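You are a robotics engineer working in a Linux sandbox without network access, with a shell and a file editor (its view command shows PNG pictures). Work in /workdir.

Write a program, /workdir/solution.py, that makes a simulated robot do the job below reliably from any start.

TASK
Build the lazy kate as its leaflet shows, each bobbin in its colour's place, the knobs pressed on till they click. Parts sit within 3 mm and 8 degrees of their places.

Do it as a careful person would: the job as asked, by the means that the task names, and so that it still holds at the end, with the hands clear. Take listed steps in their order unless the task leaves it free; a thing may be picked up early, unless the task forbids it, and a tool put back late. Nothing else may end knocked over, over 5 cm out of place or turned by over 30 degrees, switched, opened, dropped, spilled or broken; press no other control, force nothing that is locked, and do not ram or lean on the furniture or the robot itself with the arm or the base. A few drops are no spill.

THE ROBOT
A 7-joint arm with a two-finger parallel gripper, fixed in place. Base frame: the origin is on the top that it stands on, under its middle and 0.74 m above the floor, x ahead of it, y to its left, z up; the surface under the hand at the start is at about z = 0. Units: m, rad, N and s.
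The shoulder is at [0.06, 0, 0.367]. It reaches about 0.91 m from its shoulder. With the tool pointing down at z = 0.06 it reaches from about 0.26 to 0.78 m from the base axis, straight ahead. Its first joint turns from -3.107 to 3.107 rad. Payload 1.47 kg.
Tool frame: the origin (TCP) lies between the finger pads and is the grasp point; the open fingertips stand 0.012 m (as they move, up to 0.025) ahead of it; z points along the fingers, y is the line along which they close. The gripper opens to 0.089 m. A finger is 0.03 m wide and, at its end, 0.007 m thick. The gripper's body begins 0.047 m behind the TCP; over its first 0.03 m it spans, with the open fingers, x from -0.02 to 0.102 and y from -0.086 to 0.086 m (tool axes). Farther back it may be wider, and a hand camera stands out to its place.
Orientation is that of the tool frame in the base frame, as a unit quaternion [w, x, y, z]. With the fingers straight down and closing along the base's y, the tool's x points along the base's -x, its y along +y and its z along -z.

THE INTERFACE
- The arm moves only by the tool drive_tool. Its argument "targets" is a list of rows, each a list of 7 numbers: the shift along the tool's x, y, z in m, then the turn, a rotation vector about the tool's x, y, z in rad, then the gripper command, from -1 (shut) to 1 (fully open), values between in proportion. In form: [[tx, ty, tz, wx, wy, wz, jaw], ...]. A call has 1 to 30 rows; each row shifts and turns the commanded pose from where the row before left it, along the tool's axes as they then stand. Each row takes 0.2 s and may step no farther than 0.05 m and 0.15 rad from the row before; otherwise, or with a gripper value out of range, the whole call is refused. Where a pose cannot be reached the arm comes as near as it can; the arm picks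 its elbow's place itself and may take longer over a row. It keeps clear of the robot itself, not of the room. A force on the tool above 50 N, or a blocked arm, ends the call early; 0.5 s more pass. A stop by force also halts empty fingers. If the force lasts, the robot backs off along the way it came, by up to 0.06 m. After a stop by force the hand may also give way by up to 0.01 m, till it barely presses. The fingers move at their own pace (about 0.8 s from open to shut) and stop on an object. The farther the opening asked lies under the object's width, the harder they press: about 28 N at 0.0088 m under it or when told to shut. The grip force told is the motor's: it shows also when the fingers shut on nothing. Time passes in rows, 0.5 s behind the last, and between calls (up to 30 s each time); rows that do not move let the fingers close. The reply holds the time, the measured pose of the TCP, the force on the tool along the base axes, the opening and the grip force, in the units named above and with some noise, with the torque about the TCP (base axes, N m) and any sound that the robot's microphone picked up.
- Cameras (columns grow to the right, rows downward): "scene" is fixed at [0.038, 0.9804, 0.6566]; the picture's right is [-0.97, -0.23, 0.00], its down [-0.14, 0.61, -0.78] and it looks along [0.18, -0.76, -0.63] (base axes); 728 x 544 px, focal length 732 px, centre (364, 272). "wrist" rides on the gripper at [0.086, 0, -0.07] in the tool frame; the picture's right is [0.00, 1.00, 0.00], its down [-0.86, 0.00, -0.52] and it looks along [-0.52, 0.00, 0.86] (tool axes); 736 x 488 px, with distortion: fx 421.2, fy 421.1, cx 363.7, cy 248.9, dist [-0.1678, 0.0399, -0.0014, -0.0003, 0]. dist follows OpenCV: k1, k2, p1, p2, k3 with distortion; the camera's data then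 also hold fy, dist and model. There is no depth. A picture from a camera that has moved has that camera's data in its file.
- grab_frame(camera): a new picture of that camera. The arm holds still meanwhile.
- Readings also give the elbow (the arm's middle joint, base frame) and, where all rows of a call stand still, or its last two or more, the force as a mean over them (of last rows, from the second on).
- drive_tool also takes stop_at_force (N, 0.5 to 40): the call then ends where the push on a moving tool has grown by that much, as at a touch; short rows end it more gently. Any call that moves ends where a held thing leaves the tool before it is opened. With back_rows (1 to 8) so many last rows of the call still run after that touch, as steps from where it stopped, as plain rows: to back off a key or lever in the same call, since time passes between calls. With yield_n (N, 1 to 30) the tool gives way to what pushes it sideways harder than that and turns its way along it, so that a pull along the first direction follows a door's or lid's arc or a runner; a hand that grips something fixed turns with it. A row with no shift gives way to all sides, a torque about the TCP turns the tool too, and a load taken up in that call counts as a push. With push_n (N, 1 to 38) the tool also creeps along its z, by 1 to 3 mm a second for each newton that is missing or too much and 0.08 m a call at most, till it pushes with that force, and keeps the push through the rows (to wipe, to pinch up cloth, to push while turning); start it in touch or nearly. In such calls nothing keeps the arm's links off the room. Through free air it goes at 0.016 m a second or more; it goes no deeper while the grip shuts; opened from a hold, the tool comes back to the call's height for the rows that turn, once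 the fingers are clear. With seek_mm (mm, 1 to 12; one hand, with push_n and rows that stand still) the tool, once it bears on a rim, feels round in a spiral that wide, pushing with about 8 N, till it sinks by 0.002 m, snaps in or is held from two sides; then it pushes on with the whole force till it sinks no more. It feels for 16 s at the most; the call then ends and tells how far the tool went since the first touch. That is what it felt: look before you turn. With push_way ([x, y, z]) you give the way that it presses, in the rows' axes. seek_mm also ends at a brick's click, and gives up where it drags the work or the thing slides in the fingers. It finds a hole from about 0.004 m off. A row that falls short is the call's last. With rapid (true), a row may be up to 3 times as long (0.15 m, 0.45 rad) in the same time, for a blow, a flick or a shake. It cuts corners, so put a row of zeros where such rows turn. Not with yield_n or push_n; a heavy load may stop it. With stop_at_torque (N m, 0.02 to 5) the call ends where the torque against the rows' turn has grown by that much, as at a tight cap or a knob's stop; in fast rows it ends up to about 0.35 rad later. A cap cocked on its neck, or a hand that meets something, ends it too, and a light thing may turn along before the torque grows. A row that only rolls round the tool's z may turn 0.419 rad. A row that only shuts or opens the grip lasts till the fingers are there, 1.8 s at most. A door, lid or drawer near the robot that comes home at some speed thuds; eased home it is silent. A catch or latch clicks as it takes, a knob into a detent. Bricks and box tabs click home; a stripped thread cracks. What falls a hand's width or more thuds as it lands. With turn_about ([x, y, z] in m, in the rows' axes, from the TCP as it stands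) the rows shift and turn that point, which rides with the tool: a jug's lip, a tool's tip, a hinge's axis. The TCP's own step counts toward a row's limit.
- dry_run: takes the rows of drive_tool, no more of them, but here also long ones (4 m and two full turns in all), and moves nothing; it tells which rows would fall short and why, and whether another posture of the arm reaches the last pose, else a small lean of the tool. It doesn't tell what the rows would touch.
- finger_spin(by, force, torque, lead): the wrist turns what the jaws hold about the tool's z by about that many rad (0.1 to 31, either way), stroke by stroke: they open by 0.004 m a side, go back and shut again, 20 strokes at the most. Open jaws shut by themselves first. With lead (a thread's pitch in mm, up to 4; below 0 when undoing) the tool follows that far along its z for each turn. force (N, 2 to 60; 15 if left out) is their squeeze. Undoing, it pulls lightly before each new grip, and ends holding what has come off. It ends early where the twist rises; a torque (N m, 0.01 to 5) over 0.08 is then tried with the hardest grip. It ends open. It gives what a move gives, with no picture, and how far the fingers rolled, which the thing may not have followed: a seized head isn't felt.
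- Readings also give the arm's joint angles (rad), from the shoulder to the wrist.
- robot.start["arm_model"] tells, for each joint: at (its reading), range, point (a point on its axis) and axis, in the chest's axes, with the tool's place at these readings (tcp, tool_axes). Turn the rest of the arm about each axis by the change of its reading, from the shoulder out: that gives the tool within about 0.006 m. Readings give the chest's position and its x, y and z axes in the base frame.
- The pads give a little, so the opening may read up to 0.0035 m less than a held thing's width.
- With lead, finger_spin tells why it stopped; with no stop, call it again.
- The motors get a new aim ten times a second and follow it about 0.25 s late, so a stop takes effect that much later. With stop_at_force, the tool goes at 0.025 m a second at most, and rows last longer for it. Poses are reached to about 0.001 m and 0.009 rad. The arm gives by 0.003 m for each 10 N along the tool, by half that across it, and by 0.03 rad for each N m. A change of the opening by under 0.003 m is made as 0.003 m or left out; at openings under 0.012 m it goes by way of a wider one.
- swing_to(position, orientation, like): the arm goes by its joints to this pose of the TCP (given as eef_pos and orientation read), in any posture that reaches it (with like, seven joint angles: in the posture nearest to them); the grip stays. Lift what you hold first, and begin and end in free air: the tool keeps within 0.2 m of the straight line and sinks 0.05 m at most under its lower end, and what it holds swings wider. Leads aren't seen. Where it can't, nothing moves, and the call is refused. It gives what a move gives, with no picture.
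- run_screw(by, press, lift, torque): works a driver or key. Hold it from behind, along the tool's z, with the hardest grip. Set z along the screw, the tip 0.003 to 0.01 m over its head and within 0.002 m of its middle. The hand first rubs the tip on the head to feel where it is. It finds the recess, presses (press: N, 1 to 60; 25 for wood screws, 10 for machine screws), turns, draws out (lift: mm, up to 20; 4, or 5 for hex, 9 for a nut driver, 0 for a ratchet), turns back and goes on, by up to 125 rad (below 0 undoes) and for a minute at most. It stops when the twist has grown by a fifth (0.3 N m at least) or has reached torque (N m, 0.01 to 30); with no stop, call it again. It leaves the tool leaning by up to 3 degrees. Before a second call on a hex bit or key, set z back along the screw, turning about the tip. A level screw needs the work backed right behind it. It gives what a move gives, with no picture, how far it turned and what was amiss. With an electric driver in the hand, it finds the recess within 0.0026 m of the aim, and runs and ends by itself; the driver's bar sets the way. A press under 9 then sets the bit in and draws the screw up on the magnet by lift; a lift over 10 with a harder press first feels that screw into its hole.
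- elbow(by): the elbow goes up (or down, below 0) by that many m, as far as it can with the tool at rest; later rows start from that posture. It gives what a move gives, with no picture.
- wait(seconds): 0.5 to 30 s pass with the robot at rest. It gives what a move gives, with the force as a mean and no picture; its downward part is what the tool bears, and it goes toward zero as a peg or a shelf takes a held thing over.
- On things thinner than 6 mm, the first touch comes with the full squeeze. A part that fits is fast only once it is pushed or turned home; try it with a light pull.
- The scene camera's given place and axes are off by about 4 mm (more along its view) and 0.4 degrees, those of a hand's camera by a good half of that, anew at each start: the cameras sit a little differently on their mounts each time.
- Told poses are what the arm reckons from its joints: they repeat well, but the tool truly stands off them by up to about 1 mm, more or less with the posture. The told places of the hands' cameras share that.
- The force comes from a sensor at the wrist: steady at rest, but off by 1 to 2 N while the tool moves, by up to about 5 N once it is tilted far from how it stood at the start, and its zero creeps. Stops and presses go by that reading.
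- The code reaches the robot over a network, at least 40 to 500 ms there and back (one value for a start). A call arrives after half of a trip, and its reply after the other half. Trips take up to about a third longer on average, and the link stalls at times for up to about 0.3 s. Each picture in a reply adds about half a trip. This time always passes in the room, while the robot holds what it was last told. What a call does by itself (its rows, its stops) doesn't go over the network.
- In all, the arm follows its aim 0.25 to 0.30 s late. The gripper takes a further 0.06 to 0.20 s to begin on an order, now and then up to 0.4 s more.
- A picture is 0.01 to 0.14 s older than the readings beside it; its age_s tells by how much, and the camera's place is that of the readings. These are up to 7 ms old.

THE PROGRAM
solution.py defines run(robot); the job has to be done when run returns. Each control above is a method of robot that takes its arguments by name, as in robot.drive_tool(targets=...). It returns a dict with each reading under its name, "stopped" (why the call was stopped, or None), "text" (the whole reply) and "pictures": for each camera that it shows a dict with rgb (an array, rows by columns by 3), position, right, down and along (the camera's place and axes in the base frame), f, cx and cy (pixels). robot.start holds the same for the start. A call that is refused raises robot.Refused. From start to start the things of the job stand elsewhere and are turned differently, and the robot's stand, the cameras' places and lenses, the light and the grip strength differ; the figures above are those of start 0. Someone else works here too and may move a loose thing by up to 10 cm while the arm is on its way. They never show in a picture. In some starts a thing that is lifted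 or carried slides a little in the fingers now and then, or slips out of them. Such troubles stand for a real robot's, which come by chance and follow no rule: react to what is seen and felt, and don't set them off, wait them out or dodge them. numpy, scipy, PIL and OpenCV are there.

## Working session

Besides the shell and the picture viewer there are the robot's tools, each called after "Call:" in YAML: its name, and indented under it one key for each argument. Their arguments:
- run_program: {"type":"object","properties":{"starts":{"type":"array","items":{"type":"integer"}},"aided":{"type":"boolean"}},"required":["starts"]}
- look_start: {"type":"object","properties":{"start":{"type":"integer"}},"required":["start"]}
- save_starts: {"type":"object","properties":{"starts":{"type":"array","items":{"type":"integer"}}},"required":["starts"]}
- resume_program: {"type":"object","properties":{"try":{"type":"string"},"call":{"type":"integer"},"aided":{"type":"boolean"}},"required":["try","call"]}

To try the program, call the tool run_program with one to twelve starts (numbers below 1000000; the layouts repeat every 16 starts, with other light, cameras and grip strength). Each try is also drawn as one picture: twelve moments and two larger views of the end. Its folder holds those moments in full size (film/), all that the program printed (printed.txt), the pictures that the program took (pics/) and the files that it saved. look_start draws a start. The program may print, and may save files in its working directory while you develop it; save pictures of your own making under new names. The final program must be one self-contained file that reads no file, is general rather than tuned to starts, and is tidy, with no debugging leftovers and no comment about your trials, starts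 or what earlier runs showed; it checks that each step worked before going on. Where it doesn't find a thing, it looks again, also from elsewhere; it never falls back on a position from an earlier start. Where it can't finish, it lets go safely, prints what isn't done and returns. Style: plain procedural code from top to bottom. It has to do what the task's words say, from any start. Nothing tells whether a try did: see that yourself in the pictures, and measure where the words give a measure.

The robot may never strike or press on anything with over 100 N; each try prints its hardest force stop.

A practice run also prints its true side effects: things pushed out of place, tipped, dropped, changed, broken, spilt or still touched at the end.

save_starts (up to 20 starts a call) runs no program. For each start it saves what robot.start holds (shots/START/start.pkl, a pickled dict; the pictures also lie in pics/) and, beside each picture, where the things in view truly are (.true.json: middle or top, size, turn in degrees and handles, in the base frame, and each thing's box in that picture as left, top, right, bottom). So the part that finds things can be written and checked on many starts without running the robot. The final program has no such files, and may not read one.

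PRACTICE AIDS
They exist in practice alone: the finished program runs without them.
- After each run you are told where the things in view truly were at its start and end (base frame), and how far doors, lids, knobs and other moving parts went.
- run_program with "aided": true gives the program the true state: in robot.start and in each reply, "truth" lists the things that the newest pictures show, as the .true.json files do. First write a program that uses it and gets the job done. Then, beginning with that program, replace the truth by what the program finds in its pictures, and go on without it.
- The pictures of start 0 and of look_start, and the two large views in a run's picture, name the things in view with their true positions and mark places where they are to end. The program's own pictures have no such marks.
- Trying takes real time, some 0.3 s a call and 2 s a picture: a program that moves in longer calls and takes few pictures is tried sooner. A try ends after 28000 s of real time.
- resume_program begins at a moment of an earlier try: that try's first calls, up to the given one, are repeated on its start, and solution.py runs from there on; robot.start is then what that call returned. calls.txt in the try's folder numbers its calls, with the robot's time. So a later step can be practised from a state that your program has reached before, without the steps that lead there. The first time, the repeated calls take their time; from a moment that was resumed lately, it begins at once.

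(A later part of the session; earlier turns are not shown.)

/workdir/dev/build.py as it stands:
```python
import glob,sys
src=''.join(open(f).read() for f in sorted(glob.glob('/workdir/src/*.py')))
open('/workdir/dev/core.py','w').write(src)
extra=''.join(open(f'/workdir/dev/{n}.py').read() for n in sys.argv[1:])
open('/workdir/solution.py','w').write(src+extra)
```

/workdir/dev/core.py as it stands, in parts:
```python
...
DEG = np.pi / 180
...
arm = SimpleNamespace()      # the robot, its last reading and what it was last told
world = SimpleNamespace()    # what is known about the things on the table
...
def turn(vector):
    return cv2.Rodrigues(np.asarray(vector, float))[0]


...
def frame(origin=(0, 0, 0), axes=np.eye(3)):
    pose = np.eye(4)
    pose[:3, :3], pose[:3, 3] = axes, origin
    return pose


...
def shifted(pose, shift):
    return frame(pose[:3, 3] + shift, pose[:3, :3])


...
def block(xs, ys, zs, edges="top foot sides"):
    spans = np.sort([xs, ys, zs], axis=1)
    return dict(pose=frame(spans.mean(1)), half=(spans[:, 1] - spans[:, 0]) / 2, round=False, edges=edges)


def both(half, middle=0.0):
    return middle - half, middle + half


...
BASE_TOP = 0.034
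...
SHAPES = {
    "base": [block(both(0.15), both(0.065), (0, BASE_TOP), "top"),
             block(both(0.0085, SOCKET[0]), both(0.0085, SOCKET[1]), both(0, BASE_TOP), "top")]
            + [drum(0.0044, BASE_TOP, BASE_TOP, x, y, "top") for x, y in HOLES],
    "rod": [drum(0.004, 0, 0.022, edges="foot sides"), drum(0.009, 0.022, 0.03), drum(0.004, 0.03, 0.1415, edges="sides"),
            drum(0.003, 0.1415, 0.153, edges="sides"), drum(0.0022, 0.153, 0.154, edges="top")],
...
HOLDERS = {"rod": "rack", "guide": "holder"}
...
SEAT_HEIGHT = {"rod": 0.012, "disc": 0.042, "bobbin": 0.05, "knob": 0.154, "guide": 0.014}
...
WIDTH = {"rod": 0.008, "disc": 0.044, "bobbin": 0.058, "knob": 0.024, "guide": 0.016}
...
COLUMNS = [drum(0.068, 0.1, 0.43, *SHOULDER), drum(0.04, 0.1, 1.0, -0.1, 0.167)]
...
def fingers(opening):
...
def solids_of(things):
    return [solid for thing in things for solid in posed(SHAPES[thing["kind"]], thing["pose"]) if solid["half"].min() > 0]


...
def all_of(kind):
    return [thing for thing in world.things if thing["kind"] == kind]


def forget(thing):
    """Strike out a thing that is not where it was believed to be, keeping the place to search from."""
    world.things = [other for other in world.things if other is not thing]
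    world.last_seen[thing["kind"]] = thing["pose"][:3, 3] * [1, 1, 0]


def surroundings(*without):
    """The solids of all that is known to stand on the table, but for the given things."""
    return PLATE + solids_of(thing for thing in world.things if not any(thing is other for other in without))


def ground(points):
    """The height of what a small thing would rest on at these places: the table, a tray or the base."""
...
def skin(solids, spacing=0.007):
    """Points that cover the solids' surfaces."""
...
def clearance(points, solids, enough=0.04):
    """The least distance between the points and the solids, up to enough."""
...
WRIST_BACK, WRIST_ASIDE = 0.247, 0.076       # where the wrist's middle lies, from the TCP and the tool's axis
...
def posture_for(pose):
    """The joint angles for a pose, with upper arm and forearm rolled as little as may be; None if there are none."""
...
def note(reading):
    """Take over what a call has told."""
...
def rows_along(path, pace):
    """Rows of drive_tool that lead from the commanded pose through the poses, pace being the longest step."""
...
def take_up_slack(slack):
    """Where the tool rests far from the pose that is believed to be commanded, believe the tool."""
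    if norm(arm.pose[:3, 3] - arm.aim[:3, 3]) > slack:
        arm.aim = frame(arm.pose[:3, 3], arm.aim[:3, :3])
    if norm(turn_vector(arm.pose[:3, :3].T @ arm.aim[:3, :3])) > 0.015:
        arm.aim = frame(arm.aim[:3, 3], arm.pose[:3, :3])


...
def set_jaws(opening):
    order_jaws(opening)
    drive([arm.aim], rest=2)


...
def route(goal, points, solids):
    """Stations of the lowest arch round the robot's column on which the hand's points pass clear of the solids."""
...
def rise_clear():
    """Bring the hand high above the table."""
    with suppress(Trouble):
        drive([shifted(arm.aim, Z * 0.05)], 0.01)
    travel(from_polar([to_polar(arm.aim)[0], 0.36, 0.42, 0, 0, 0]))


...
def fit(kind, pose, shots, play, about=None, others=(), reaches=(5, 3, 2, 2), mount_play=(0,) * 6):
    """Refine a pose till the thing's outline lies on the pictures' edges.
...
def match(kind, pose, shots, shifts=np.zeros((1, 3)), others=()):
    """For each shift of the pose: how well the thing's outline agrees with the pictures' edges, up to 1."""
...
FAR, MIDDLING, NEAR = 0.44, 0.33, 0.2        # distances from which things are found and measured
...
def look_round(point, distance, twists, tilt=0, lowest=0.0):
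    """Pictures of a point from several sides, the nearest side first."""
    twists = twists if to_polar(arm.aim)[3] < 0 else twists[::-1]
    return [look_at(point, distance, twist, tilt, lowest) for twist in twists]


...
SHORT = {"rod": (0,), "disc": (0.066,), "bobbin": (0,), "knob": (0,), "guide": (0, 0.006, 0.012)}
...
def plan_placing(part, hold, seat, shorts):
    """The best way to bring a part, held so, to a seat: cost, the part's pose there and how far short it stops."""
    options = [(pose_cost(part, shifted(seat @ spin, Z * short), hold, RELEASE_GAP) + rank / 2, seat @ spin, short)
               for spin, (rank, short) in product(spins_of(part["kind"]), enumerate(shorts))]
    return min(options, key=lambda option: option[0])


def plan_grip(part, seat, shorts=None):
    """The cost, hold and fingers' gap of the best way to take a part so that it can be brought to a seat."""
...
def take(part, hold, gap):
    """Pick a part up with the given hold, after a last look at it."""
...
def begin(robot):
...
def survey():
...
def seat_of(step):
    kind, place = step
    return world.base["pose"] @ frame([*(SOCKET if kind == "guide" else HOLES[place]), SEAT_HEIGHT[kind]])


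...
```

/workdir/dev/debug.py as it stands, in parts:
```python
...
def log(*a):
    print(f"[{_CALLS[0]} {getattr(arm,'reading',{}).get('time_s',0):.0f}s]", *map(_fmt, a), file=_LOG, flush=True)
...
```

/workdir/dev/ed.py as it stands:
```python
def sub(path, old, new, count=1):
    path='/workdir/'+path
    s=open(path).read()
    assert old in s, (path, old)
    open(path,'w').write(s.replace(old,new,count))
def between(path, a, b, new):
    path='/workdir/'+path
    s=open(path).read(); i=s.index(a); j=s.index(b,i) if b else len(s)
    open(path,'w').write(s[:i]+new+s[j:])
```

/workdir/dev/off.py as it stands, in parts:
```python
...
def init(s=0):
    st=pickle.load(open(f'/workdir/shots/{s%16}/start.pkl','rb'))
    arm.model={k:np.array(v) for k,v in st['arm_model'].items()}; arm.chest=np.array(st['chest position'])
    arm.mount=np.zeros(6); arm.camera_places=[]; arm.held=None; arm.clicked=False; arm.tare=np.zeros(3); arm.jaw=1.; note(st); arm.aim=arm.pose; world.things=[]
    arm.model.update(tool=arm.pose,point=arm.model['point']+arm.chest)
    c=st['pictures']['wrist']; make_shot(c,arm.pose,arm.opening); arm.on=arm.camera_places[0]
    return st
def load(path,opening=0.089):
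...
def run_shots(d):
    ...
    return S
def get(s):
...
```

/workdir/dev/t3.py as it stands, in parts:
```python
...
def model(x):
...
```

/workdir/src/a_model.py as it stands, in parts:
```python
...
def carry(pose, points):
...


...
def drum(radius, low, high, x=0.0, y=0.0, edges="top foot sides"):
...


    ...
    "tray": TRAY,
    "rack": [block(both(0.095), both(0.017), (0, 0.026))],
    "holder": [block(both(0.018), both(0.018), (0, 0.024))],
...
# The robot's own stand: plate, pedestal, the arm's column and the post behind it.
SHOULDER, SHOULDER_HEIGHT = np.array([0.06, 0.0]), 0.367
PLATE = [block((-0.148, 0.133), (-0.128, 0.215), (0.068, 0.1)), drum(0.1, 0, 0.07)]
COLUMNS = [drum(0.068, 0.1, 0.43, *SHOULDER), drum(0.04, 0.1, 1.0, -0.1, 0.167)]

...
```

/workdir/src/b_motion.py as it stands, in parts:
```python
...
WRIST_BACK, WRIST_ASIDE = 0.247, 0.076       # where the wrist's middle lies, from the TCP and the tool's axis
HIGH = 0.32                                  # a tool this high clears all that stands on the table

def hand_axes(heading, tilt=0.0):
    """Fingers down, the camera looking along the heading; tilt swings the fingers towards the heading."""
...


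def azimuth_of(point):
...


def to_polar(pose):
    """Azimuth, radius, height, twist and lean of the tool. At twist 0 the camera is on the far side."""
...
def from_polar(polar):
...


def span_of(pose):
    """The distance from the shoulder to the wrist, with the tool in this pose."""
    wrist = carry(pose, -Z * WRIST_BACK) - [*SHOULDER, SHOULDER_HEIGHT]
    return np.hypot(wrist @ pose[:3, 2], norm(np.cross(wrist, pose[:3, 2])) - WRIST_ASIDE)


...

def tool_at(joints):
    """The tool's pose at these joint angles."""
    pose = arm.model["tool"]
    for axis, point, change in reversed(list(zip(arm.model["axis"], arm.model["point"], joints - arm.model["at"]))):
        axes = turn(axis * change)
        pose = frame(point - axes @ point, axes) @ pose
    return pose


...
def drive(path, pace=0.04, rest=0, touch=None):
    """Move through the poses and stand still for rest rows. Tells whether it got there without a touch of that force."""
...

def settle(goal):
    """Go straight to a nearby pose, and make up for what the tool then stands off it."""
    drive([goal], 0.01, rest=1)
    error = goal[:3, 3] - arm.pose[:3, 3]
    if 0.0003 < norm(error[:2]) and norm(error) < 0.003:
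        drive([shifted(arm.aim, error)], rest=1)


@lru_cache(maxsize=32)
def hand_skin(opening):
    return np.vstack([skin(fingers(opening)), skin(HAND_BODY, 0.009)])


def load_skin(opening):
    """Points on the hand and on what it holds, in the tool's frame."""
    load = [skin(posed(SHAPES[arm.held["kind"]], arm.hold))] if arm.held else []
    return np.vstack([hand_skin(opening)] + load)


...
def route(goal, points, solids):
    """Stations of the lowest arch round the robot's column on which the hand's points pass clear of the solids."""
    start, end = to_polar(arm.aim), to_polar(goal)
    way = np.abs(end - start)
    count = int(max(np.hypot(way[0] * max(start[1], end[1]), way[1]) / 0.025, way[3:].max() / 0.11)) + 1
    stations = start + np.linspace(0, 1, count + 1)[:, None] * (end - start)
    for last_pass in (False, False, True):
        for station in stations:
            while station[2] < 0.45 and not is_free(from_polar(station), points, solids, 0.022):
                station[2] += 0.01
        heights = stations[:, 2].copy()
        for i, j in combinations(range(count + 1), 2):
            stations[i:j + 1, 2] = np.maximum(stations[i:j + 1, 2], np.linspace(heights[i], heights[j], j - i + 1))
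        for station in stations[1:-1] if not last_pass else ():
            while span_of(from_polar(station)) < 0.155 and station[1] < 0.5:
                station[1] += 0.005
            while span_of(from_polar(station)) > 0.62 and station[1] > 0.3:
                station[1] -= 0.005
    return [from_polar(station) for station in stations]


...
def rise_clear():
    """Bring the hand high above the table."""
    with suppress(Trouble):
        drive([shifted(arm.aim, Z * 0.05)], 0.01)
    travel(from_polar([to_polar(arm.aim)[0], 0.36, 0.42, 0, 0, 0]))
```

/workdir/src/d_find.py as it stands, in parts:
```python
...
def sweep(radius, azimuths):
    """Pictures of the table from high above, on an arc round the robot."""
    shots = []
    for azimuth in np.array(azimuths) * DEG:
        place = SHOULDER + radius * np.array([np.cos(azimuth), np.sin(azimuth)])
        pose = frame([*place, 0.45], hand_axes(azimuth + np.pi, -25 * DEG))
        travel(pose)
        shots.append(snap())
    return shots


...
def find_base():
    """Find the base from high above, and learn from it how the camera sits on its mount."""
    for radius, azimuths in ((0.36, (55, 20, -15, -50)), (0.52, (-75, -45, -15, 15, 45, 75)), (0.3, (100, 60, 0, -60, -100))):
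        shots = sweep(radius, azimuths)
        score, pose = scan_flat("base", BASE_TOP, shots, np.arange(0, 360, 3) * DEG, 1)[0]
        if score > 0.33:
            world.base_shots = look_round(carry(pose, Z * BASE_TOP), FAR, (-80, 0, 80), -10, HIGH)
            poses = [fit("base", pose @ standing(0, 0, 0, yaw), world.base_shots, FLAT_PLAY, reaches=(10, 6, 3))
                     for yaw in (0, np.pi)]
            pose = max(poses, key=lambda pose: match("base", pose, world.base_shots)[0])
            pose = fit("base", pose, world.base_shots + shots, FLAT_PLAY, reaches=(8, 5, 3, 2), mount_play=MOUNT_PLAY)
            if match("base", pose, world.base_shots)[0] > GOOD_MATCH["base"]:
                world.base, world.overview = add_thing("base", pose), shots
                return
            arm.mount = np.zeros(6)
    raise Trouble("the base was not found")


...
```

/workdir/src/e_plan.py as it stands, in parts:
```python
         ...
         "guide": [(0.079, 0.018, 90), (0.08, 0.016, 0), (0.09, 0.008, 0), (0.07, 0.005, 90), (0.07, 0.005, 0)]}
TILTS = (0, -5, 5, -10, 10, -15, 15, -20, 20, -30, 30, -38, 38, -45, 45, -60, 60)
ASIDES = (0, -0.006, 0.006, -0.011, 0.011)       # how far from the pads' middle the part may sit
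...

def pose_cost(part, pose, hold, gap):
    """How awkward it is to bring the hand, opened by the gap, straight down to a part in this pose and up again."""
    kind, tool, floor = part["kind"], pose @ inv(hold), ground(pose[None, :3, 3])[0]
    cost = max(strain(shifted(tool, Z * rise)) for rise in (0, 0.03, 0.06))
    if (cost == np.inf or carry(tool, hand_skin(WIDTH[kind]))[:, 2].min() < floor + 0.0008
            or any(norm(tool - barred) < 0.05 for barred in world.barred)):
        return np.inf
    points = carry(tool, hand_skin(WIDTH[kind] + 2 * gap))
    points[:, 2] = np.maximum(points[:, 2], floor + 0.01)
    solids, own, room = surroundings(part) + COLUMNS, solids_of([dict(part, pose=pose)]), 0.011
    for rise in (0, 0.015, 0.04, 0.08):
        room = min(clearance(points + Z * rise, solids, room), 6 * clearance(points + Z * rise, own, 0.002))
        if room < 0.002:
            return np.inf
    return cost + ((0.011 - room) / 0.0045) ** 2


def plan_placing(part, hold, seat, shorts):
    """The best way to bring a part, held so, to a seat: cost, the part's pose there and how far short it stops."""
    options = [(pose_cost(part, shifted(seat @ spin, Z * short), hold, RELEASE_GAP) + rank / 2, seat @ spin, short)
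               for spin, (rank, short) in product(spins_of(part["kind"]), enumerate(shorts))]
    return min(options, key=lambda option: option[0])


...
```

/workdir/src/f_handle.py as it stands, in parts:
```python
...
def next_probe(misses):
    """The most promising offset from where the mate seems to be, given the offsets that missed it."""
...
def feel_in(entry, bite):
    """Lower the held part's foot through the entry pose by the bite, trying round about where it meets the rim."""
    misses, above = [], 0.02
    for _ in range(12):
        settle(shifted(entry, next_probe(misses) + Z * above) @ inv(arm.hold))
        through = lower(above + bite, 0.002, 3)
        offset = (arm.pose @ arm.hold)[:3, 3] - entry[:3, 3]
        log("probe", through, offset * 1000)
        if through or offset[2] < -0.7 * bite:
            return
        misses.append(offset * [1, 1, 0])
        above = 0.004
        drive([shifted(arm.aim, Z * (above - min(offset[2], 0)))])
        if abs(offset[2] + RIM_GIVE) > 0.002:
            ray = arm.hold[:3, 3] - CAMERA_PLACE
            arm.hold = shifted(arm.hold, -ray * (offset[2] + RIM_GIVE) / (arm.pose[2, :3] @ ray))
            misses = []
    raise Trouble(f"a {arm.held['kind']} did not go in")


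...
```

```bash
cd /workdir/dev; cat > t21.py <<'E'
from off import *
init(6)
# fit rack and holder sizes on close views
import itertools
def best(kind,sets,ranges):
    res=[]
    for dims in itertools.product(*ranges):
        hx,hy,h=np.array(dims)/1000
        SHAPES[kind]=[block(both(hx),both(hy),(0,h))]
        tot=0
        for pose,shots,m in sets:
            arm.mount=m
            p=fit(kind,pose,shots,(.002,.002,0,0,0,.02),reaches=(4,2)); tot+=match(kind,p,shots)[0]
        res.append((tot/len(sets),dims))
    print(kind,sorted(res)[::-1][:6])
sets=[];hs=[]
for d in ('013_start38','013_start40','013_start33'):
    S=run_shots(d); rk=[t for t in S[-1]['things'] if t['kind']=='rack'][0]['pose']; ho=[t for t in S[-1]['things'] if t['kind']=='holder'][0]['pose']
    c=[s for s in S if 125<s['call']<(170 if d=='013_start38' else 400) and not s['held'] and norm(s['pose'][:3,3]-rk[:3,3])<.16]
    sets.append((rk,[get(s) for s in c[:3]],c[0]['mount']))
    c=[s for s in S if 125<s['call'] and not s['held'] and norm(s['pose'][:3,3]-ho[:3,3])<.2]
    if c: hs.append((ho,[get(s) for s in c[-3:]],c[0]['mount']))
best('rack',sets,[(85,87,88,89,90),(14,15,16,17),(24,26,28)])
best('holder',hs,[(16,17,18,19),(16,17,18,19),(22,24,26)])
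E
python3 t21.py; cat ../runs/013_start34/calls.txt; python3 - <<'E'
import pickle,numpy as np
for s in range(16):
    st=pickle.load(open(f'/workdir/shots/{s}/start.pkl','rb')); print(s,st['eef_pos'],st['chest position'],st['joint angles'])
E
```

```text
rack [(np.float64(0.8488029203479771), (90, 16, 26)), (np.float64(0.7231421087635028), (89, 16, 26)), (np.float64(0.6760940943576815), (88, 16, 26)), (np.float64(0.6674217669662577), (90, 16, 28)), (np.float64(0.6165988187220818), (90, 15, 26)), (np.float64(0.6023430428314708), (89, 16, 28))]
holder [(np.float64(0.6047417141884972), (18, 18, 24)), (np.float64(0.5716186472549729), (18, 18, 26)), (np.float64(0.5654024193619457), (18, 18, 22)), (np.float64(0.5093700203815049), (18, 19, 24)), (np.float64(0.505068489450802), (18, 19, 26)), (np.float64(0.49935212534082984), (18, 17, 22))]
1 1.6 s drive_tool
2 3.8 s drive_tool
3 6.0 s drive_tool
4 8.2 s drive_tool
5 10.0 s drive_tool
0 [0.269, 0.3569, 0.3104] [0.0, -0.0002, 0.3671] [0.93, -0.168, 0.105, 2.271, 0.021, 1.038, -2.117]
1 [0.4724, 0.1321, 0.2869] [0.0001, 0.0001, 0.3668] [1.763, -0.412, -1.349, 2.224, -0.464, 1.063, -2.47]
2 [0.4739, -0.2176, 0.2761] [-0.0001, -0.0, 0.367] [-0.541, 0.051, 0.058, 2.136, -0.003, 0.956, 2.66]
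3 [0.2421, 0.3894, 0.3531] [-0.0001, -0.0, 0.3669] [1.021, -0.147, 0.106, 2.124, 0.017, 1.166, -2.023]
4 [0.4574, 0.0698, 0.2766] [0.0001, -0.0, 0.367] [1.527, -0.546, -1.241, 2.33, -0.59, 1.086, -2.503]
5 [0.3125, 0.2757, 0.2571] [0.0001, -0.0002, 0.3671] [0.719, -0.229, 0.11, 2.494, 0.03, 0.873, -2.335]
6 [0.4566, 0.0793, 0.278] [-0.0001, -0.0001, 0.3671] [1.545, -0.539, -1.237, 2.328, -0.581, 1.084, -2.485]
7 [0.087, 0.3948, 0.2812] [0.0001, 0.0001, 0.3669] [1.393, -0.192, 0.106, 2.384, 0.024, 0.948, -1.658]
8 [0.1431, 0.4188, 0.3115] [-0.0002, 0.0, 0.3671] [1.258, -0.124, 0.113, 2.222, 0.016, 1.042, -1.78]
9 [0.4066, -0.2203, 0.3439] [-0.0, 0.0001, 0.3672] [-0.752, -0.209, 0.173, 2.211, 0.038, 1.138, 2.541]
10 [0.282, 0.4278, 0.2944] [0.0, -0.0002, 0.3671] [0.977, 0.075, 0.117, 2.049, -0.009, 1.019, -2.042]
11 [0.3701, 0.3366, 0.3299] [-0.0001, -0.0, 0.3671] [0.733, -0.038, 0.091, 2.077, 0.005, 1.105, -2.318]
12 [0.3835, 0.1603, 0.3464] [0.0001, 0.0, 0.3671] [1.251, -0.504, -0.679, 2.349, -0.33, 1.215, -2.388]
13 [0.4495, 0.2745, 0.3501] [0.0001, 0.0001, 0.3671] [0.504, 0.007, 0.11, 1.965, -0.002, 1.168, -2.527]
14 [0.419, 0.331, 0.3564] [-0.0001, -0.0, 0.367] [0.637, 0.044, 0.11, 1.906, -0.005, 1.192, -2.391]
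15 [0.2971, 0.365, 0.3205] [-0.0, -0.0001, 0.3669] [0.885, -0.106, 0.106, 2.176, 0.012, 1.07, -2.159]
```

```bash
cd /workdir; cp -r src /tmp/src_v2; cat dev/ed.py; cat dev/t10.py; cat > /tmp/e1.py <<'E'
import sys; sys.path.insert(0,'/workdir/dev')
from ed import *
sub('src/a_model.py','"rack": [block(both(0.095), both(0.017), (0, 0.026))]','"rack": [block(both(0.09), both(0.016), (0, 0.026))]')
sub('src/a_model.py','''SHOULDER, SHOULDER_HEIGHT = np.array([0.06, 0.0]), 0.367
''','''SHOULDER, SHOULDER_HEIGHT, POST = np.array([0.06, 0.0]), 0.367, np.array([-0.1, 0.167])
''')
sub('src/a_model.py','drum(0.04, 0.1, 1.0, -0.1, 0.167)','drum(0.04, 0.1, 1.0, *POST)')
E
python3 /tmp/e1.py; python3 - <<'E'
import sys; sys.path.insert(0,'/workdir/dev')
from off import *
def wrist_of(pose):
    wrist = carry(pose, -Z * WRIST_BACK) - [*SHOULDER, SHOULDER_HEIGHT]
    aside = wrist - (wrist @ pose[:3,2]) * pose[:3,2]
    return wrist - WRIST_ASIDE * aside / norm(aside)
def gap(pose):
    w=wrist_of(pose); s=norm(w)
    lean=np.arccos(w[2]/s)-np.arccos((.298**2+s*s-.351**2)/(2*.298*s))
    return norm(SHOULDER+.298*np.sin(lean)*w[:2]/norm(w[:2])-[-.1,.167])
import re
for d in ('32','33','35','41','40','36'):
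    S=pickle.load(open(f'/workdir/runs/013_start{d}/shots.pkl','rb'))
    ref=[int(m) for m in re.findall(r'\[(\d+) \d+s\] refused',open(f'/workdir/runs/013_start{d}/log.txt').read())]
    print(d,ref,[(s['call'],round(gap(s['pose']),3)) for s in S if gap(s['pose'])<.17])
E
```

```text
def sub(path, old, new, count=1):
    path='/workdir/'+path
    s=open(path).read()
    assert old in s, (path, old)
    open(path,'w').write(s.replace(old,new,count))
def between(path, a, b, new):
    path='/workdir/'+path
    s=open(path).read(); i=s.index(a); j=s.index(b,i) if b else len(s)
    open(path,'w').write(s[:i]+new+s[j:])
from off import *
for s in map(int,sys.argv[1:]):
    true_world(s); B=world.base['pose']; out=[]; t=time.process_time()
    for kind,z in (('rod',.012),('disc',.042),('bobbin',.05),('knob',.154),('guide',.012)):
        for part,xy in zip(all_of(kind),HOLES if kind!='guide' else [SOCKET]):
            goal=B@frame([*xy,z]); c,hold,gap=plan_grip(part,goal)
            if hold is None: out.append(f'{kind}:NONE')
            else:
                tool=part['pose']@inv(hold); c2,g2,short=plan_placing(part,hold,goal,SHORT[kind]); t2=g2@inv(hold)
                out.append(f"{kind[0]}:{c:.1f}"+(f"(t{np.degrees(np.arctan2(-hold[0,2],-hold[2,2])):.0f},tip{(carry(inv(hold),[0,0,fingertip(WIDTH[kind])]))[2]*1000:.0f},tw{to_polar(tool)[3]/DEG:.0f},{to_polar(t2)[3]/DEG:.0f},g{gap*1000:.0f}"+(f",ring{abs(hold[1,0]):.0f},s{short*1000:.0f})" if kind=='guide' else ')') if c>2.8 or kind=='guide' else ''))
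            part['pose']=goal
    print(s,f'{time.process_time()-t:.0f}s',' '.join(out),flush=True)
32 [7, 28] [(7, np.float64(0.124)), (9, np.float64(0.069)), (17, np.float64(0.094)), (30, np.float64(0.045)), (32, np.float64(0.07)), (34, np.float64(0.122)), (36, np.float64(0.161)), (38, np.float64(0.152))]
33 [8, 29, 31, 345] [(8, np.float64(0.125)), (10, np.float64(0.068)), (31, np.float64(0.091)), (33, np.float64(0.085)), (35, np.float64(0.169)), (39, np.float64(0.167)), (106, np.float64(0.132)), (113, np.float64(0.168)), (174, np.float64(0.127)), (183, np.float64(0.169)), (237, np.float64(0.127)), (319, np.float64(0.137))]
35 [7, 29, 31] [(7, np.float64(0.124)), (9, np.float64(0.069)), (17, np.float64(0.108)), (31, np.float64(0.058)), (35, np.float64(0.1)), (37, np.float64(0.142)), (39, np.float64(0.134))]
41 [7, 28, 30] [(7, np.float64(0.124)), (9, np.float64(0.069)), (17, np.float64(0.127)), (32, np.float64(0.122)), (34, np.float64(0.117)), (36, np.float64(0.143)), (38, np.float64(0.106)), (178, np.float64(0.16)), (240, np.float64(0.142))]
40 [7, 28, 30, 452] [(7, np.float64(0.125)), (9, np.float64(0.068)), (30, np.float64(0.101)), (32, np.float64(0.074)), (34, np.float64(0.167)), (38, np.float64(0.165)), (173, np.float64(0.148)), (269, np.float64(0.142)), (332, np.float64(0.146)), (421, np.float64(0.142))]
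36 [8, 16, 30, 32] [(8, np.float64(0.124)), (10, np.float64(0.069)), (12, np.float64(0.135)), (14, np.float64(0.127)), (16, np.float64(0.118)), (18, np.float64(0.107)), (34, np.float64(0.082)), (86, np.float64(0.162)), (93, np.float64(0.162)), (104, np.float64(0.138)), (106, np.float64(0.112)), (113, np.float64(0.12)), (149, np.float64(0.159)), (151, np.float64(0.138)), (159, np.float64(0.165)), (170, np.float64(0.117)), (172, np.float64(0.082)), (181, np.float64(0.122)), (194, np.float64(0.168)), (211, np.float64(0.148)), (213, np.float64(0.105)), (260, np.float64(0.119)), (293, np.float64(0.119)), (326, np.float64(0.119))]
```

```bash
cd /workdir; cat > /tmp/e2.py <<'E'
import sys; sys.path.insert(0,'/workdir/dev')
from ed import *
between('src/b_motion.py','def span_of(pose):','def tool_at','''def reach_for(pose):
    """With the tool in this pose: how far the wrist is from the shoulder, and the elbow from the post."""
    wrist = carry(pose, -Z * WRIST_BACK) - [*SHOULDER, SHOULDER_HEIGHT]
    aside = wrist - pose[:3, 2] * (wrist @ pose[:3, 2])
    wrist -= WRIST_ASIDE * aside / norm(aside)
    span = norm(wrist)
    bend = np.arccos(np.clip((UPPER_ARM ** 2 + span ** 2 - FOREARM ** 2) / (2 * UPPER_ARM * span), -1, 1))
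    elbow = SHOULDER + UPPER_ARM * np.sin(np.arccos(wrist[2] / span) - bend) * wrist[:2] / norm(wrist[:2])
    return span, norm(elbow - POST)


def strain(pose):
    """How near the arm is to being folded, stretched, wound up or at the post in this pose; infinite beyond that."""
    (span, room), twist = reach_for(pose), to_polar(pose)[3]
    if not 0.134 < span < 0.635 or abs(twist) > 155 * DEG:
        return np.inf
    sideways = pose[:3, 2] @ turn(Z * azimuth_of(pose[:3, 3])) @ Y
    return norm([max(0.16 - span, span - 0.6, 0) / 0.016, max(0.14 - room, 0) / 0.025, twist / 1.8,
                 sideways / (3 * span - 0.2)]) ** 2


''')
sub('src/b_motion.py','''HIGH = 0.32 ''','''UPPER_ARM, FOREARM = 0.298, 0.351
HIGH = 0.32 ''')
sub('src/b_motion.py','''            while span_of(from_polar(station)) < 0.155 and station[1] < 0.5:
                station[1] += 0.005
            while span_of(from_polar(station)) > 0.62 and station[1] > 0.3:''','''            while np.less(reach_for(from_polar(station)), (0.155, 0.12)).any() and station[1] < 0.5:
                station[1] += 0.005
            while reach_for(from_polar(station))[0] > 0.62 and station[1] > 0.3:''')
between('src/b_motion.py','def settle(goal):','@lru_cache','''def settle(goal, point=np.zeros(3)):
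    """Go straight to a nearby pose, and make up for what a point that rides with the tool then stands off."""
    drive([goal], 0.01, rest=1)
    error = carry(goal, point) - carry(arm.pose, point)
    log("  settle", error * 1000, (goal - arm.pose)[:3, 3] * 1000)
    if 0.0003 < norm(error[:2]) and norm(error) < 0.004:
        drive([shifted(arm.aim, error)], rest=1)
        log("  settled", (carry(goal, point) - carry(arm.pose, point)) * 1000)


''')
sub('src/b_motion.py','from_polar([to_polar(arm.aim)[0], 0.36, 0.42, 0, 0, 0])','from_polar([to_polar(arm.aim)[0], 0.4, 0.38, 0, 0, 0])')
sub('src/c_vision.py','hand_axes(azimuth + np.pi, -25 * DEG)','hand_axes(azimuth + np.pi, -15 * DEG)')
sub('src/d_find.py','((0.36, (55, 20, -15, -50)), (0.52, (-75, -45, -15, 15, 45, 75)), (0.3, (100, 60, 0, -60, -100)))','((0.42, (55, 20, -15, -50)), (0.55, (-75, -45, -15, 15, 45, 75)), (0.39, (100, 60, 0, -60, -100)))')
sub('src/f_handle.py','settle(shifted(entry, next_probe(misses) + Z * above) @ inv(arm.hold))','log("  aim", next_probe(misses) * 1000)\n        settle(shifted(entry, next_probe(misses) + Z * above) @ inv(arm.hold), arm.hold[:3, 3])')
between('src/e_plan.py','def pose_cost(','def plan_placing','''def pose_cost(part, pose, hold, gap):
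    """How awkward it is to bring the hand, opened by the gap, straight down to a part in this pose and up again."""
    tool, width = pose @ inv(hold), WIDTH[part["kind"]]
    if tool[2, 2] > -0.48 or any(norm(tool - barred) < 0.05 for barred in world.barred):
        return np.inf
    cost = max(strain(shifted(tool, Z * rise)) for rise in (0, 0.03, 0.06))
    points = carry(tool, hand_skin(width + 2 * gap))
    closing = carry(tool, np.vstack([pads_skin(width), pads_skin(width + gap)]))
    if cost == np.inf or min((low[:, 2] - ground(low)).min() for low in (points, closing)) < 0.0008:
        return np.inf
    solids = surroundings(part, world.base if ground(tool[None, :3, 3]) == BASE_TOP else None) + COLUMNS
    own, room = solids_of([dict(part, pose=pose)]), 2 * clearance(closing, solids, 0.0055)
    for rise in (0, 0.015, 0.04, 0.08):
        room = min(clearance(points + Z * rise, solids, room), 6 * clearance(points + Z * rise, own, 0.002))
        if room < 0.002:
            return np.inf
    return cost + ((0.011 - room) / 0.0045) ** 2


''')
sub('src/b_motion.py','''def load_skin''','''@lru_cache(maxsize=32)
def pads_skin(opening):
    return skin(fingers(opening)[:2], 0.003)


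def load_skin''')
sub('src/e_plan.py','-45, 45, -60, 60)','-45, 45, -52, 52, -60, 60, -90, 90, -135, 135)')
E
python3 /tmp/e2.py; python3 dev/build.py debug; cd dev; (python3 t10.py 0 1 2 3 4 5 6 7 > /tmp/a1 &  python3 t10.py 8 9 10 11 12 13 14 15 > /tmp/a2; wait); cat /tmp/a1 /tmp/a2
```

```text
0 10s r:0.0 r:0.0 r:0.0 d:0.3 d:2.0 d:0.2 b:0.0 b:0.0 b:0.0 k:2.6 k:0.8 k:1.2 g:1.9(t-0,tip61,tw54,61,g9,ring1,s12)
1 16s r:0.0 r:0.0 r:0.0 d:0.2 d:0.0 d:1.2 b:0.0 b:0.0 b:0.0 k:1.1 k:0.7 k:0.7 g:4.9(t5,tip65,tw63,28,g9,ring1,s12)
2 31s r:0.0 r:0.0 r:0.8 d:0.2 d:0.0 d:1.3 b:0.0 b:0.0 b:1.1 k:0.7 k:0.9 k:2.3 g:4.6(t5,tip65,tw55,28,g9,ring1,s12)
3 18s r:0.0 r:0.0 r:0.0 d:0.5 d:2.6 d:0.0 b:0.0 b:0.0 b:0.0 k:1.8 k:3.0(t-0,tip8,tw48,-4,g9) k:3.6(t20,tip13,tw-15,-5,g9) g:1.9(t-0,tip61,tw61,50,g9,ring1,s12)
4 41s r:0.0 r:0.0 r:0.0 d:0.2 d:0.0 d:0.7 b:0.0 b:0.0 b:0.2 k:2.0 k:3.0(t-0,tip8,tw-15,-5,g4) k:3.8(t10,tip13,tw96,5,g9) g:1.8(t-0,tip61,tw62,30,g9,ring1,s12)
5 20s r:0.0 r:0.0 r:0.0 d:0.1 d:0.0 d:0.2 b:0.0 b:0.0 b:0.0 k:0.7 k:0.7 k:3.0(t-0,tip8,tw19,27,g9) g:6.0(t10,tip65,tw49,2,g9,ring1,s12)
6 18s r:0.0 r:0.0 r:0.0 d:3.5(t-0,tip1,tw-40,1,g9) d:0.0 d:0.0 b:0.0 b:0.0 b:0.0 k:0.7 k:0.7 g:6.4(t10,tip65,tw54,-9,g9,ring1,s12)
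7 39s r:0.0 r:0.6 r:1.9 d:0.1 d:1.1 d:2.2 b:0.0 b:0.7 b:1.8 k:0.7 k:0.9 k:2.2 g:11.4(t15,tip67,tw61,48,g9,ring1,s12)
8 14s r:0.0 r:0.0 r:0.0 d:0.2 d:0.0 d:2.1 b:0.0 b:0.0 b:0.0 k:1.2 k:0.7 g:4.3(t5,tip65,tw59,30,g9,ring1,s12)
9 17s r:0.0 r:0.0 r:0.0 d:0.4 d:0.0 d:2.1 b:0.0 b:0.0 b:0.0 k:2.6 k:2.5 g:3.3(t-10,tip61,tw65,59,g9,ring1,s6)
10 27s r:0.0 r:0.0 r:0.0 d:0.1 d:0.1 d:0.0 b:0.0 b:0.0 b:0.1 k:0.7 k:0.7 k:3.8(t5,tip13,tw-68,-15,g9) g:6.5(t10,tip65,tw53,9,g9,ring1,s12)
11 17s r:0.0 r:0.0 r:0.2 d:0.2 d:0.9 d:0.2 b:0.0 b:0.0 b:0.5 k:1.9 k:0.8 k:1.9 g:2.8(t-0,tip61,tw55,25,g9,ring1,s12)
12 17s r:0.0 r:0.0 r:0.0 d:0.3 d:0.1 d:0.3 b:0.0 b:0.7 b:0.0 k:3.0(t10,tip7,tw-38,3,g9) k:2.1 k:3.1(t15,tip8,tw-14,2,g9) g:8.0(t-30,tip63,tw66,65,g9,ring1,s0)
13 31s r:0.0 r:0.0 r:0.0 d:5.0(t-0,tip1,tw-29,2,g4) d:0.6 d:0.5 b:0.0 b:2.5 b:0.0 k:6.9(t15,tip13,tw16,2,g9) k:2.2 k:2.6 guide:NONE
14 16s r:0.0 r:0.0 r:0.0 d:0.3 d:0.0 d:0.1 b:0.0 b:0.0 b:0.0 k:1.8 k:3.0(t5,tip9,tw-60,-7,g9) k:1.2 g:1.7(t-0,tip61,tw57,29,g9,ring1,s12)
15 25s r:0.0 r:0.6 r:0.7 d:0.1 d:0.6 d:1.0 b:0.0 b:0.5 b:0.7 k:0.7 k:1.5 k:2.0 g:8.1(t15,tip64,tw50,5,g9,ring1,s12)Traceback (most recent call last):
  File "/tmp/e2.py", line 44, in <module>
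    sub('src/c_vision.py','hand_axes(azimuth + np.pi, -25 * DEG)','hand_axes(azimuth + np.pi, -15 * DEG)')
    ~~~^^^^^^^^^^^^^^^^^^^^^^^^^^^^^^^^^^^^^^^^^^^^^^^^^^^^^^^^^^^^^^^^^^^^^^^^^^^^^^^^^^^^^^^^^^^^^^^^^^^
  File "/workdir/dev/ed.py", line 4, in sub
    assert old in s, (path, old)
           ^^^^^^^^
AssertionError: ('/workdir/src/c_vision.py', 'hand_axes(azimuth + np.pi, -25 * DEG)')
```

```bash
cd /workdir; python3 - <<'E'
s=open('/tmp/e2.py').read()
i=s.index("sub('src/c_vision.py','hand_axes")
open('/tmp/e3.py','w').write("import sys; sys.path.insert(0,'/workdir/dev')\nfrom ed import *\n"+s[i:].replace("src/c_vision.py","src/d_find.py"))
E
python3 /tmp/e3.py; python3 dev/build.py debug; cd dev; (python3 t10.py 0 1 2 3 4 5 6 7 > /tmp/a1 &  python3 t10.py 8 9 10 11 12 13 14 15 > /tmp/a2; wait); cat /tmp/a1 /tmp/a2 | sed 's/ r:0\.[0-9]//g; s/ [bdk]:[01]\.[0-9]//g'
```

```text
0 12s d:2.0 k:2.6 g:1.9(t-0,tip61,tw54,61,g9,ring1,s12)
1 19s g:4.9(t5,tip65,tw63,28,g9,ring1,s12)
2 41s k:2.3 g:4.6(t5,tip65,tw55,28,g9,ring1,s12)
3 23s d:2.6 k:3.0(t-0,tip8,tw48,-4,g9) k:3.6(t20,tip13,tw-15,-5,g9) g:1.9(t-0,tip61,tw61,50,g9,ring1,s12)
4 56s k:2.0 k:3.0(t-0,tip8,tw-15,-5,g4) k:3.8(t10,tip13,tw96,5,g9) g:1.8(t-0,tip61,tw62,30,g9,ring1,s12)
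5 30s k:3.0(t-0,tip8,tw19,27,g9) g:6.0(t10,tip65,tw49,2,g9,ring1,s12)
6 32s disc:NONE g:6.4(t10,tip65,tw54,-9,g9,ring1,s12)
7 51s r:1.9 d:2.2 k:2.2 g:11.4(t15,tip67,tw61,48,g9,ring1,s12)
8 18s d:2.1 g:4.3(t5,tip65,tw59,30,g9,ring1,s12)
9 20s d:2.1 k:2.6 k:2.5 g:3.3(t-10,tip61,tw65,59,g9,ring1,s6)
10 39s k:3.9(t-0,tip13,tw-68,-0,g9) g:6.5(t10,tip65,tw53,9,g9,ring1,s12)
11 23s g:2.8(t-0,tip61,tw55,25,g9,ring1,s12)
12 21s k:3.0(t10,tip7,tw-38,3,g9) k:2.1 k:3.1(t15,tip8,tw-14,2,g9) g:8.0(t-30,tip63,tw66,65,g9,ring1,s0)
13 51s d:5.0(t-0,tip1,tw-29,2,g4) b:2.5 k:7.3(t15,tip16,tw-14,2,g9) k:2.2 k:2.6 guide:NONE
14 23s k:3.0(t5,tip9,tw-60,-7,g9) g:1.7(t-0,tip61,tw57,29,g9,ring1,s12)
15 33s k:2.0 g:8.1(t15,tip64,tw50,5,g9,ring1,s12)
```

```bash
cd /workdir; cat > dev/dropper.py <<'E'


def run(robot):
    import traceback, json
    begin(robot); survey(); rng=np.random.default_rng(int(abs(arm.pose[0,3])*1e6)); cases=[]
    for kind in ('rod','knob','bobbin','disc','guide','rod','knob','bobbin','rod','knob','disc'):
        try:
            if not all_of(kind): continue
            step=(kind,int(rng.integers(3)) if kind!='guide' else 0)
            part=min(all_of(kind),key=lambda p:plan_grip(p,seat_of(step))[0]); c,hold,gap=plan_grip(part,seat_of(step))
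            if hold is None: continue
            take(part,hold,gap)
            c,pose,short=plan_placing(part,arm.hold,seat_of(step),SHORT[kind])
            rise=(BASE_TOP if kind in HOLDERS else .166)-SEAT_HEIGHT[kind]
            st=route(shifted(pose,Z*(rise+.025))@inv(arm.hold),load_skin(arm.opening),surroundings(part))
            rows,poses=rows_along(st,.04); k=int(rng.integers(0,max(len(rows)*2//3,1))); rows=rows[:k+4][:30]; poses=poses[:len(rows)]
            for r in rows[k:]: r[6]=float(np.clip(2*(WIDTH[kind]+.012)/.089-1,-1,1))
            arm.jaw=rows[-1][6]; note(arm.robot.drive_tool(targets=rows)); arm.aim=poses[-1]; take_up_slack(.002)
            part['pose']=arm.pose@arm.hold; arm.held=None; forget(part); rise_clear(); n=len(_SHOTS)
            look_round(world.last_seen[kind],MIDDLING,(-60,10,80),0,.22); look_round(world.last_seen[kind],FAR,(-60,10,80),0,.22)
            cases.append(dict(kind=kind,first=n,centre=world.last_seen[kind].tolist(),k=k)); json.dump(cases,open('cases.json','w'))
        except Trouble as t:
            log('TROUBLE',t); arm.held=None; set_jaws(.089); rise_clear()
        except Exception: log('CRASH', traceback.format_exc()[-900:]); return
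E
python3 dev/build.py debug dropper
```

```text
(no output)
```

Call:
run_program:
  starts: [34,33,35,40]
  aided: true

```text
start 34: the program crashed; ended at 9 s after 5 calls; force stops 0; side effects: none; picture: runs/014_start34/film.png
truly, at the start (base frame, m): kate base middle [0.291, -0.076, 0.017], turned -131.0 degrees; bobbin rod middle [0.193, -0.337, 0.087], turned -134.0 degrees; leather brake disc middle [0.137, -0.28, 0.01], turned -134.0 degrees; plying bobbin middle [0.557, 0.033, 0.056], turned 168.0 degrees; bobbin rod middle [0.144, -0.387, 0.087], turned -134.0 degrees; leather brake disc middle [0.087, -0.332, 0.01], turned -134.0 degrees; plying bobbin middle [0.546, 0.183, 0.056], turned -135.0 degrees; bobbin rod middle [0.095, -0.438, 0.087], turned -134.0 degrees; leather brake disc middle [0.036, -0.383, 0.01], turned -134.0 degrees; plying bobbin middle [0.501, 0.125, 0.056], turned -135.0 degrees; yarn guide middle [0.636, 0.103, 0.068], turned -135.0 degrees; rod knob middle [0.078, -0.233, 0.019], turned -134.0 degrees; rod knob middle [0.033, -0.28, 0.019], turned -134.0 degrees; rod knob middle [0.019, -0.323, 0.019], turned -42.0 degrees; lazy kate leaflet middle [0.509, -0.271, 0.133], turned -137.0 degrees; lazy kate tray middle [0.539, 0.112, 0.015], turned -135.0 degrees
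truly, at the end (base frame, m): kate base middle [0.291, -0.076, 0.017], turned -131.0 degrees; bobbin rod middle [0.193, -0.337, 0.087], turned -134.0 degrees; leather brake disc middle [0.137, -0.28, 0.01], turned -134.0 degrees; plying bobbin middle [0.557, 0.033, 0.056], turned 168.0 degrees; leather brake disc middle [0.087, -0.332, 0.01], turned -134.0 degrees; plying bobbin middle [0.546, 0.183, 0.056], turned -135.0 degrees; bobbin rod middle [0.095, -0.438, 0.087], turned -134.0 degrees; plying bobbin middle [0.501, 0.125, 0.056], turned -135.0 degrees; yarn guide middle [0.636, 0.103, 0.068], turned -135.0 degrees; rod knob middle [0.078, -0.233, 0.019], turned -134.0 degrees; lazy kate tray middle [0.539, 0.112, 0.015], turned -135.0 degrees
Traceback (most recent call last):
  File "solution.py", line 1314, in run
    begin(robot); survey(); rng=np.random.default_rng(int(abs(arm.pose[0,3])*1e6)); cases=[]
                  ~~~~~~^^
  File "solution.py", line 1303, in survey
    _survey(); log('mount', arm.mount * 1000)
    ~~~~~~~^^
  File "solution.py", line 1187, in survey
    find_base()
    ~~~~~~~~~^^
  File "solution.py", line 815, in find_base
    shots = sweep(radius, azimuths)
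  File "solution.py", line 745, in sweep
    travel(pose)
    ~~~~~~^^^^^^
  File "solution.py", line 516, in travel
    drive(stations[:3])
    ~~~~~^^^^^^^^^^^^^^
  File "solution.py", line 388, in drive
    raise Trouble("the arm did not get to where it was sent")
<run_path>.Trouble: the arm did not get to where it was sent

start 33: the program ran to its end; ended at 656 s after 305 calls; force stops 0; side effects: none; picture: runs/014_start33/film.png
truly, at the start (base frame, m): kate base middle [0.278, 0.098, 0.017], turned -90.0 degrees; bobbin rod middle [0.364, -0.139, 0.087], turned -89.0 degrees; leather brake disc middle [0.284, -0.139, 0.01], turned -89.0 degrees; plying bobbin middle [0.354, 0.386, 0.056], turned -112.0 degrees; bobbin rod middle [0.365, -0.209, 0.087], turned -89.0 degrees; leather brake disc middle [0.285, -0.211, 0.01], turned -89.0 degrees; plying bobbin middle [0.284, 0.519, 0.056], turned 165.0 degrees; bobbin rod middle [0.367, -0.279, 0.087], turned -89.0 degrees; leather brake disc middle [0.31, -0.277, 0.01], turned 63.0 degrees; plying bobbin middle [0.175, 0.379, 0.056], turned 93.0 degrees; yarn guide middle [0.352, 0.505, 0.068], turned -93.0 degrees; rod knob middle [0.209, -0.148, 0.019], turned -89.0 degrees; rod knob middle [0.223, -0.201, 0.019], turned -14.0 degrees; lazy kate tray middle [0.274, 0.447, 0.015], turned -93.0 degrees
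truly, at the end (base frame, m): kate base middle [0.278, 0.098, 0.017], turned -90.0 degrees; bobbin rod middle [0.381, 0.114, 0.007], turned 1.0 degrees; leather brake disc middle [0.282, -0.141, 0.01], turned -91.0 degrees; plying bobbin middle [0.355, 0.387, 0.056], turned -113.0 degrees; bobbin rod middle [0.398, -0.099, 0.02], turned 173.0 degrees; leather brake disc middle [0.316, -0.168, 0.01], turned -68.0 degrees; plying bobbin middle [0.226, 0.479, 0.035], turned -72.0 degrees; bobbin rod middle [0.39, -0.038, 0.013], turned 164.0 degrees; leather brake disc middle [0.31, -0.277, 0.01], turned 63.0 degrees; plying bobbin middle [0.268, 0.376, 0.04], turned -15.0 degrees; yarn guide middle [0.321, 0.307, 0.019], turned 162.0 degrees; rod knob middle [0.207, -0.149, 0.019], turned -87.0 degrees; rod knob middle [0.234, -0.191, 0.019], turned -5.0 degrees; rod knob middle [0.305, -0.071, 0.012], turned 1.0 degrees; lazy kate tray middle [0.285, -0.211, 0.016], turned -89.0 degrees; lazy kate leaflet middle [0.543, 0.074, 0.133], turned -93.0 degrees

start 35: the program ran to its end; ended at 703 s after 289 calls; force stops 0; side effects: none; picture: runs/014_start35/film.png
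truly, at the start (base frame, m): kate base middle [0.277, 0.2, 0.017], turned -91.0 degrees; bobbin rod middle [0.376, -0.06, 0.087], turned -103.0 degrees; leather brake disc middle [0.299, -0.04, 0.01], turned -103.0 degrees; plying bobbin middle [0.36, 0.453, 0.056], turned -75.0 degrees; bobbin rod middle [0.36, -0.128, 0.087], turned -103.0 degrees; leather brake disc middle [0.181, -0.145, 0.01], turned -180.0 degrees; plying bobbin middle [0.259, 0.602, 0.056], turned 49.0 degrees; bobbin rod middle [0.343, -0.196, 0.087], turned -103.0 degrees; leather brake disc middle [0.258, -0.157, 0.01], turned -134.0 degrees; plying bobbin middle [0.259, 0.483, 0.056], turned -31.0 degrees; yarn guide middle [0.365, 0.586, 0.068], turned -88.0 degrees; rod knob middle [0.235, -0.067, 0.019], turned 103.0 degrees; rod knob middle [0.189, -0.221, 0.013], turned 100.0 degrees; rod knob middle [0.182, -0.088, 0.019], turned 100.0 degrees; lazy kate tray middle [0.292, 0.522, 0.015], turned -88.0 degrees; lazy kate leaflet middle [0.547, 0.21, 0.133], turned -90.0 degrees
truly, at the end (base frame, m): kate base middle [0.277, 0.2, 0.017], turned -91.0 degrees; bobbin rod middle [0.411, 0.106, 0.007], turned 170.0 degrees; leather brake disc middle [0.299, -0.04, 0.01], turned -103.0 degrees; plying bobbin middle [0.4, 0.362, 0.029], turned -89.0 degrees; bobbin rod middle [0.419, -0.011, 0.017], turned -170.0 degrees; leather brake disc middle [0.181, -0.145, 0.01], turned -180.0 degrees; plying bobbin middle [0.353, 0.539, 0.035], turned -97.0 degrees; bobbin rod middle [0.371, 0.219, 0.007], turned 166.0 degrees; leather brake disc middle [0.258, -0.157, 0.01], turned -134.0 degrees; plying bobbin middle [0.259, 0.483, 0.056], turned -31.0 degrees; yarn guide middle [0.286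, 0.386, 0.017], turned -88.0 degrees; rod knob middle [0.241, -0.061, 0.019], turned 124.0 degrees; rod knob middle [0.282, -0.127, 0.019], turned 151.0 degrees; rod knob middle [0.321, 0.024, 0.013], turned 13.0 degrees; lazy kate tray middle [0.282, -0.11, 0.016], turned -104.0 degrees

start 40: the program ran to its end; ended at 637 s after 298 calls; force stops 0; side effects: none; picture: runs/014_start40/film.png
truly, at the start (base frame, m): kate base middle [0.282, 0.112, 0.017], turned -88.0 degrees; bobbin rod middle [0.382, -0.12, 0.087], turned -90.0 degrees; leather brake disc middle [0.302, -0.118, 0.01], turned -90.0 degrees; plying bobbin middle [0.319, 0.424, 0.056], turned -168.0 degrees; bobbin rod middle [0.382, -0.19, 0.087], turned -90.0 degrees; leather brake disc middle [0.302, -0.19, 0.01], turned -90.0 degrees; plying bobbin middle [0.223, 0.484, 0.056], turned -156.0 degrees; bobbin rod middle [0.382, -0.26, 0.087], turned -90.0 degrees; leather brake disc middle [0.302, -0.262, 0.01], turned -90.0 degrees; plying bobbin middle [0.207, 0.394, 0.056], turned -89.0 degrees; yarn guide middle [0.35, 0.509, 0.068], turned -89.0 degrees; rod knob middle [0.227, -0.125, 0.019], turned -90.0 degrees; rod knob middle [0.2, -0.207, 0.019], turned 52.0 degrees; rod knob middle [0.25, -0.259, 0.019], turned 82.0 degrees; lazy kate leaflet middle [0.539, 0.158, 0.133], turned -92.0 degrees; lazy kate tray middle [0.302, -0.19, 0.016], turned -90.0 degrees
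truly, at the end (base frame, m): kate base middle [0.282, 0.112, 0.017], turned -88.0 degrees; bobbin rod middle [0.37, -0.017, 0.013], turned 153.0 degrees; leather brake disc middle [0.298, -0.119, 0.01], turned -90.0 degrees; plying bobbin middle [0.308, 0.426, 0.056], turned -164.0 degrees; bobbin rod middle [0.359, -0.105, 0.039], turned -170.0 degrees; leather brake disc middle [0.342, -0.107, 0.01], turned -156.0 degrees; plying bobbin middle [0.226, 0.474, 0.056], turned -152.0 degrees; bobbin rod middle [0.39, 0.029, 0.007], turned 15.0 degrees; leather brake disc middle [0.324, -0.214, 0.01], turned -78.0 degrees; plying bobbin middle [0.207, 0.394, 0.056], turned -89.0 degrees; yarn guide middle [0.355, 0.383, 0.02], turned -90.0 degrees; rod knob middle [0.333, -0.056, 0.012], turned 155.0 degrees; rod knob middle [0.292, -0.113, 0.026], turned 171.0 degrees; rod knob middle [0.239, -0.169, 0.019], turned 87.0 degrees; lazy kate tray middle [0.302, -0.19, 0.016], turned -90.0 degrees
```

```bash
cd /workdir; cat runs/014_start34/log.txt; cd dev; cat > t22.py <<'E'
from off import *
init(2); world.barred=[]; arm.opening=.089
arm.aim=shifted(arm.pose,Z*(.43-arm.pose[2,3])); arm.joints=posture_for(arm.aim); print(arm.joints, to_polar(arm.aim))
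az=55*DEG; goal=frame([*(SHOULDER+.42*np.array([np.cos(az),np.sin(az)])),.45],hand_axes(az+np.pi,-15*DEG))
for s in route(goal,load_skin(.089),surroundings())[::3]: print(np.round(to_polar(s),2),np.round(reach_for(s),3),np.round(posture_for(s),2))
print(arm.model['range'])
E
python3 t22.py
```

```text
[5 8s]   ! drive_tool {'out of reach, approached as far as the arm can': "row 2 (row 2: the arm would meet the robot's body; short by 0.004 m and 0.035 rad)"}
[-4.84136659e-01 -4.01530592e-02  4.69930922e-06  1.79110296e+00
 -1.15223936e-04  1.39073795e+00  2.65647988e+00] [-0.48401977  0.46761413  0.43        2.65557289  0.          0.        ]
[-0.48  0.47  0.43  2.66  0.    0.  ] [0.499 0.27 ] [-0.48 -0.04  0.    1.79 -0.    1.39  2.66]
[-0.33  0.46  0.43  2.37  0.    0.03] [0.502 0.268] [-0.32 -0.04  0.    1.78 -0.02  1.42  2.38]
[-0.17  0.46  0.43  2.09 -0.    0.06] [0.501 0.262] [-0.15 -0.05  0.    1.78 -0.05  1.44  2.12]
[-0.02  0.45  0.44  1.8   0.    0.08] [0.496 0.253] [ 0.02 -0.07  0.01  1.81 -0.08  1.43  1.86]
[0.13 0.45 0.44 1.52 0.   0.11] [0.488 0.243] [ 0.18 -0.11  0.01  1.85 -0.11  1.41  1.59]
[0.29 0.44 0.44 1.23 0.   0.14] [0.475 0.233] [ 0.34 -0.16  0.02  1.9  -0.13  1.36  1.33]
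[0.44 0.44 0.44 0.95 0.   0.17] [0.461 0.229] [ 0.48 -0.22  0.03  1.97 -0.14  1.31  1.05]
[0.6  0.43 0.45 0.66 0.   0.2 ] [0.445 0.231] [ 0.62 -0.28  0.04  2.04 -0.13  1.24  0.76]
[ 0.75  0.43  0.45  0.38 -0.    0.22] [0.429 0.239] [ 0.76 -0.34  0.04  2.1  -0.09  1.18  0.44]
[0.91 0.42 0.45 0.09 0.   0.25] [0.417 0.25 ] [ 0.91 -0.39  0.01  2.15 -0.02  1.13  0.11]
[[-3.05433  3.05433]
 [-2.02458  2.05949]
 [-3.05433  3.05433]
 [-0.05236  3.15905]
 [-3.05433  3.05433]
 [-1.65806  3.10669]
 [-3.05433  3.05433]]
```

Call:
save_starts:
  starts: [34,18,50,66,41,57,36,44]

```text
shots/34: start.pkl, pics/000_scene.true.json, pics/000_wrist.true.json
shots/18: start.pkl, pics/000_scene.true.json, pics/000_wrist.true.json
shots/50: start.pkl, pics/000_scene.true.json, pics/000_wrist.true.json
shots/66: start.pkl, pics/000_scene.true.json, pics/000_wrist.true.json
shots/41: start.pkl, pics/000_scene.true.json, pics/000_wrist.true.json
shots/57: start.pkl, pics/000_scene.true.json, pics/000_wrist.true.json
shots/36: start.pkl, pics/000_scene.true.json, pics/000_wrist.true.json
shots/44: start.pkl, pics/000_scene.true.json, pics/000_wrist.true.json
```

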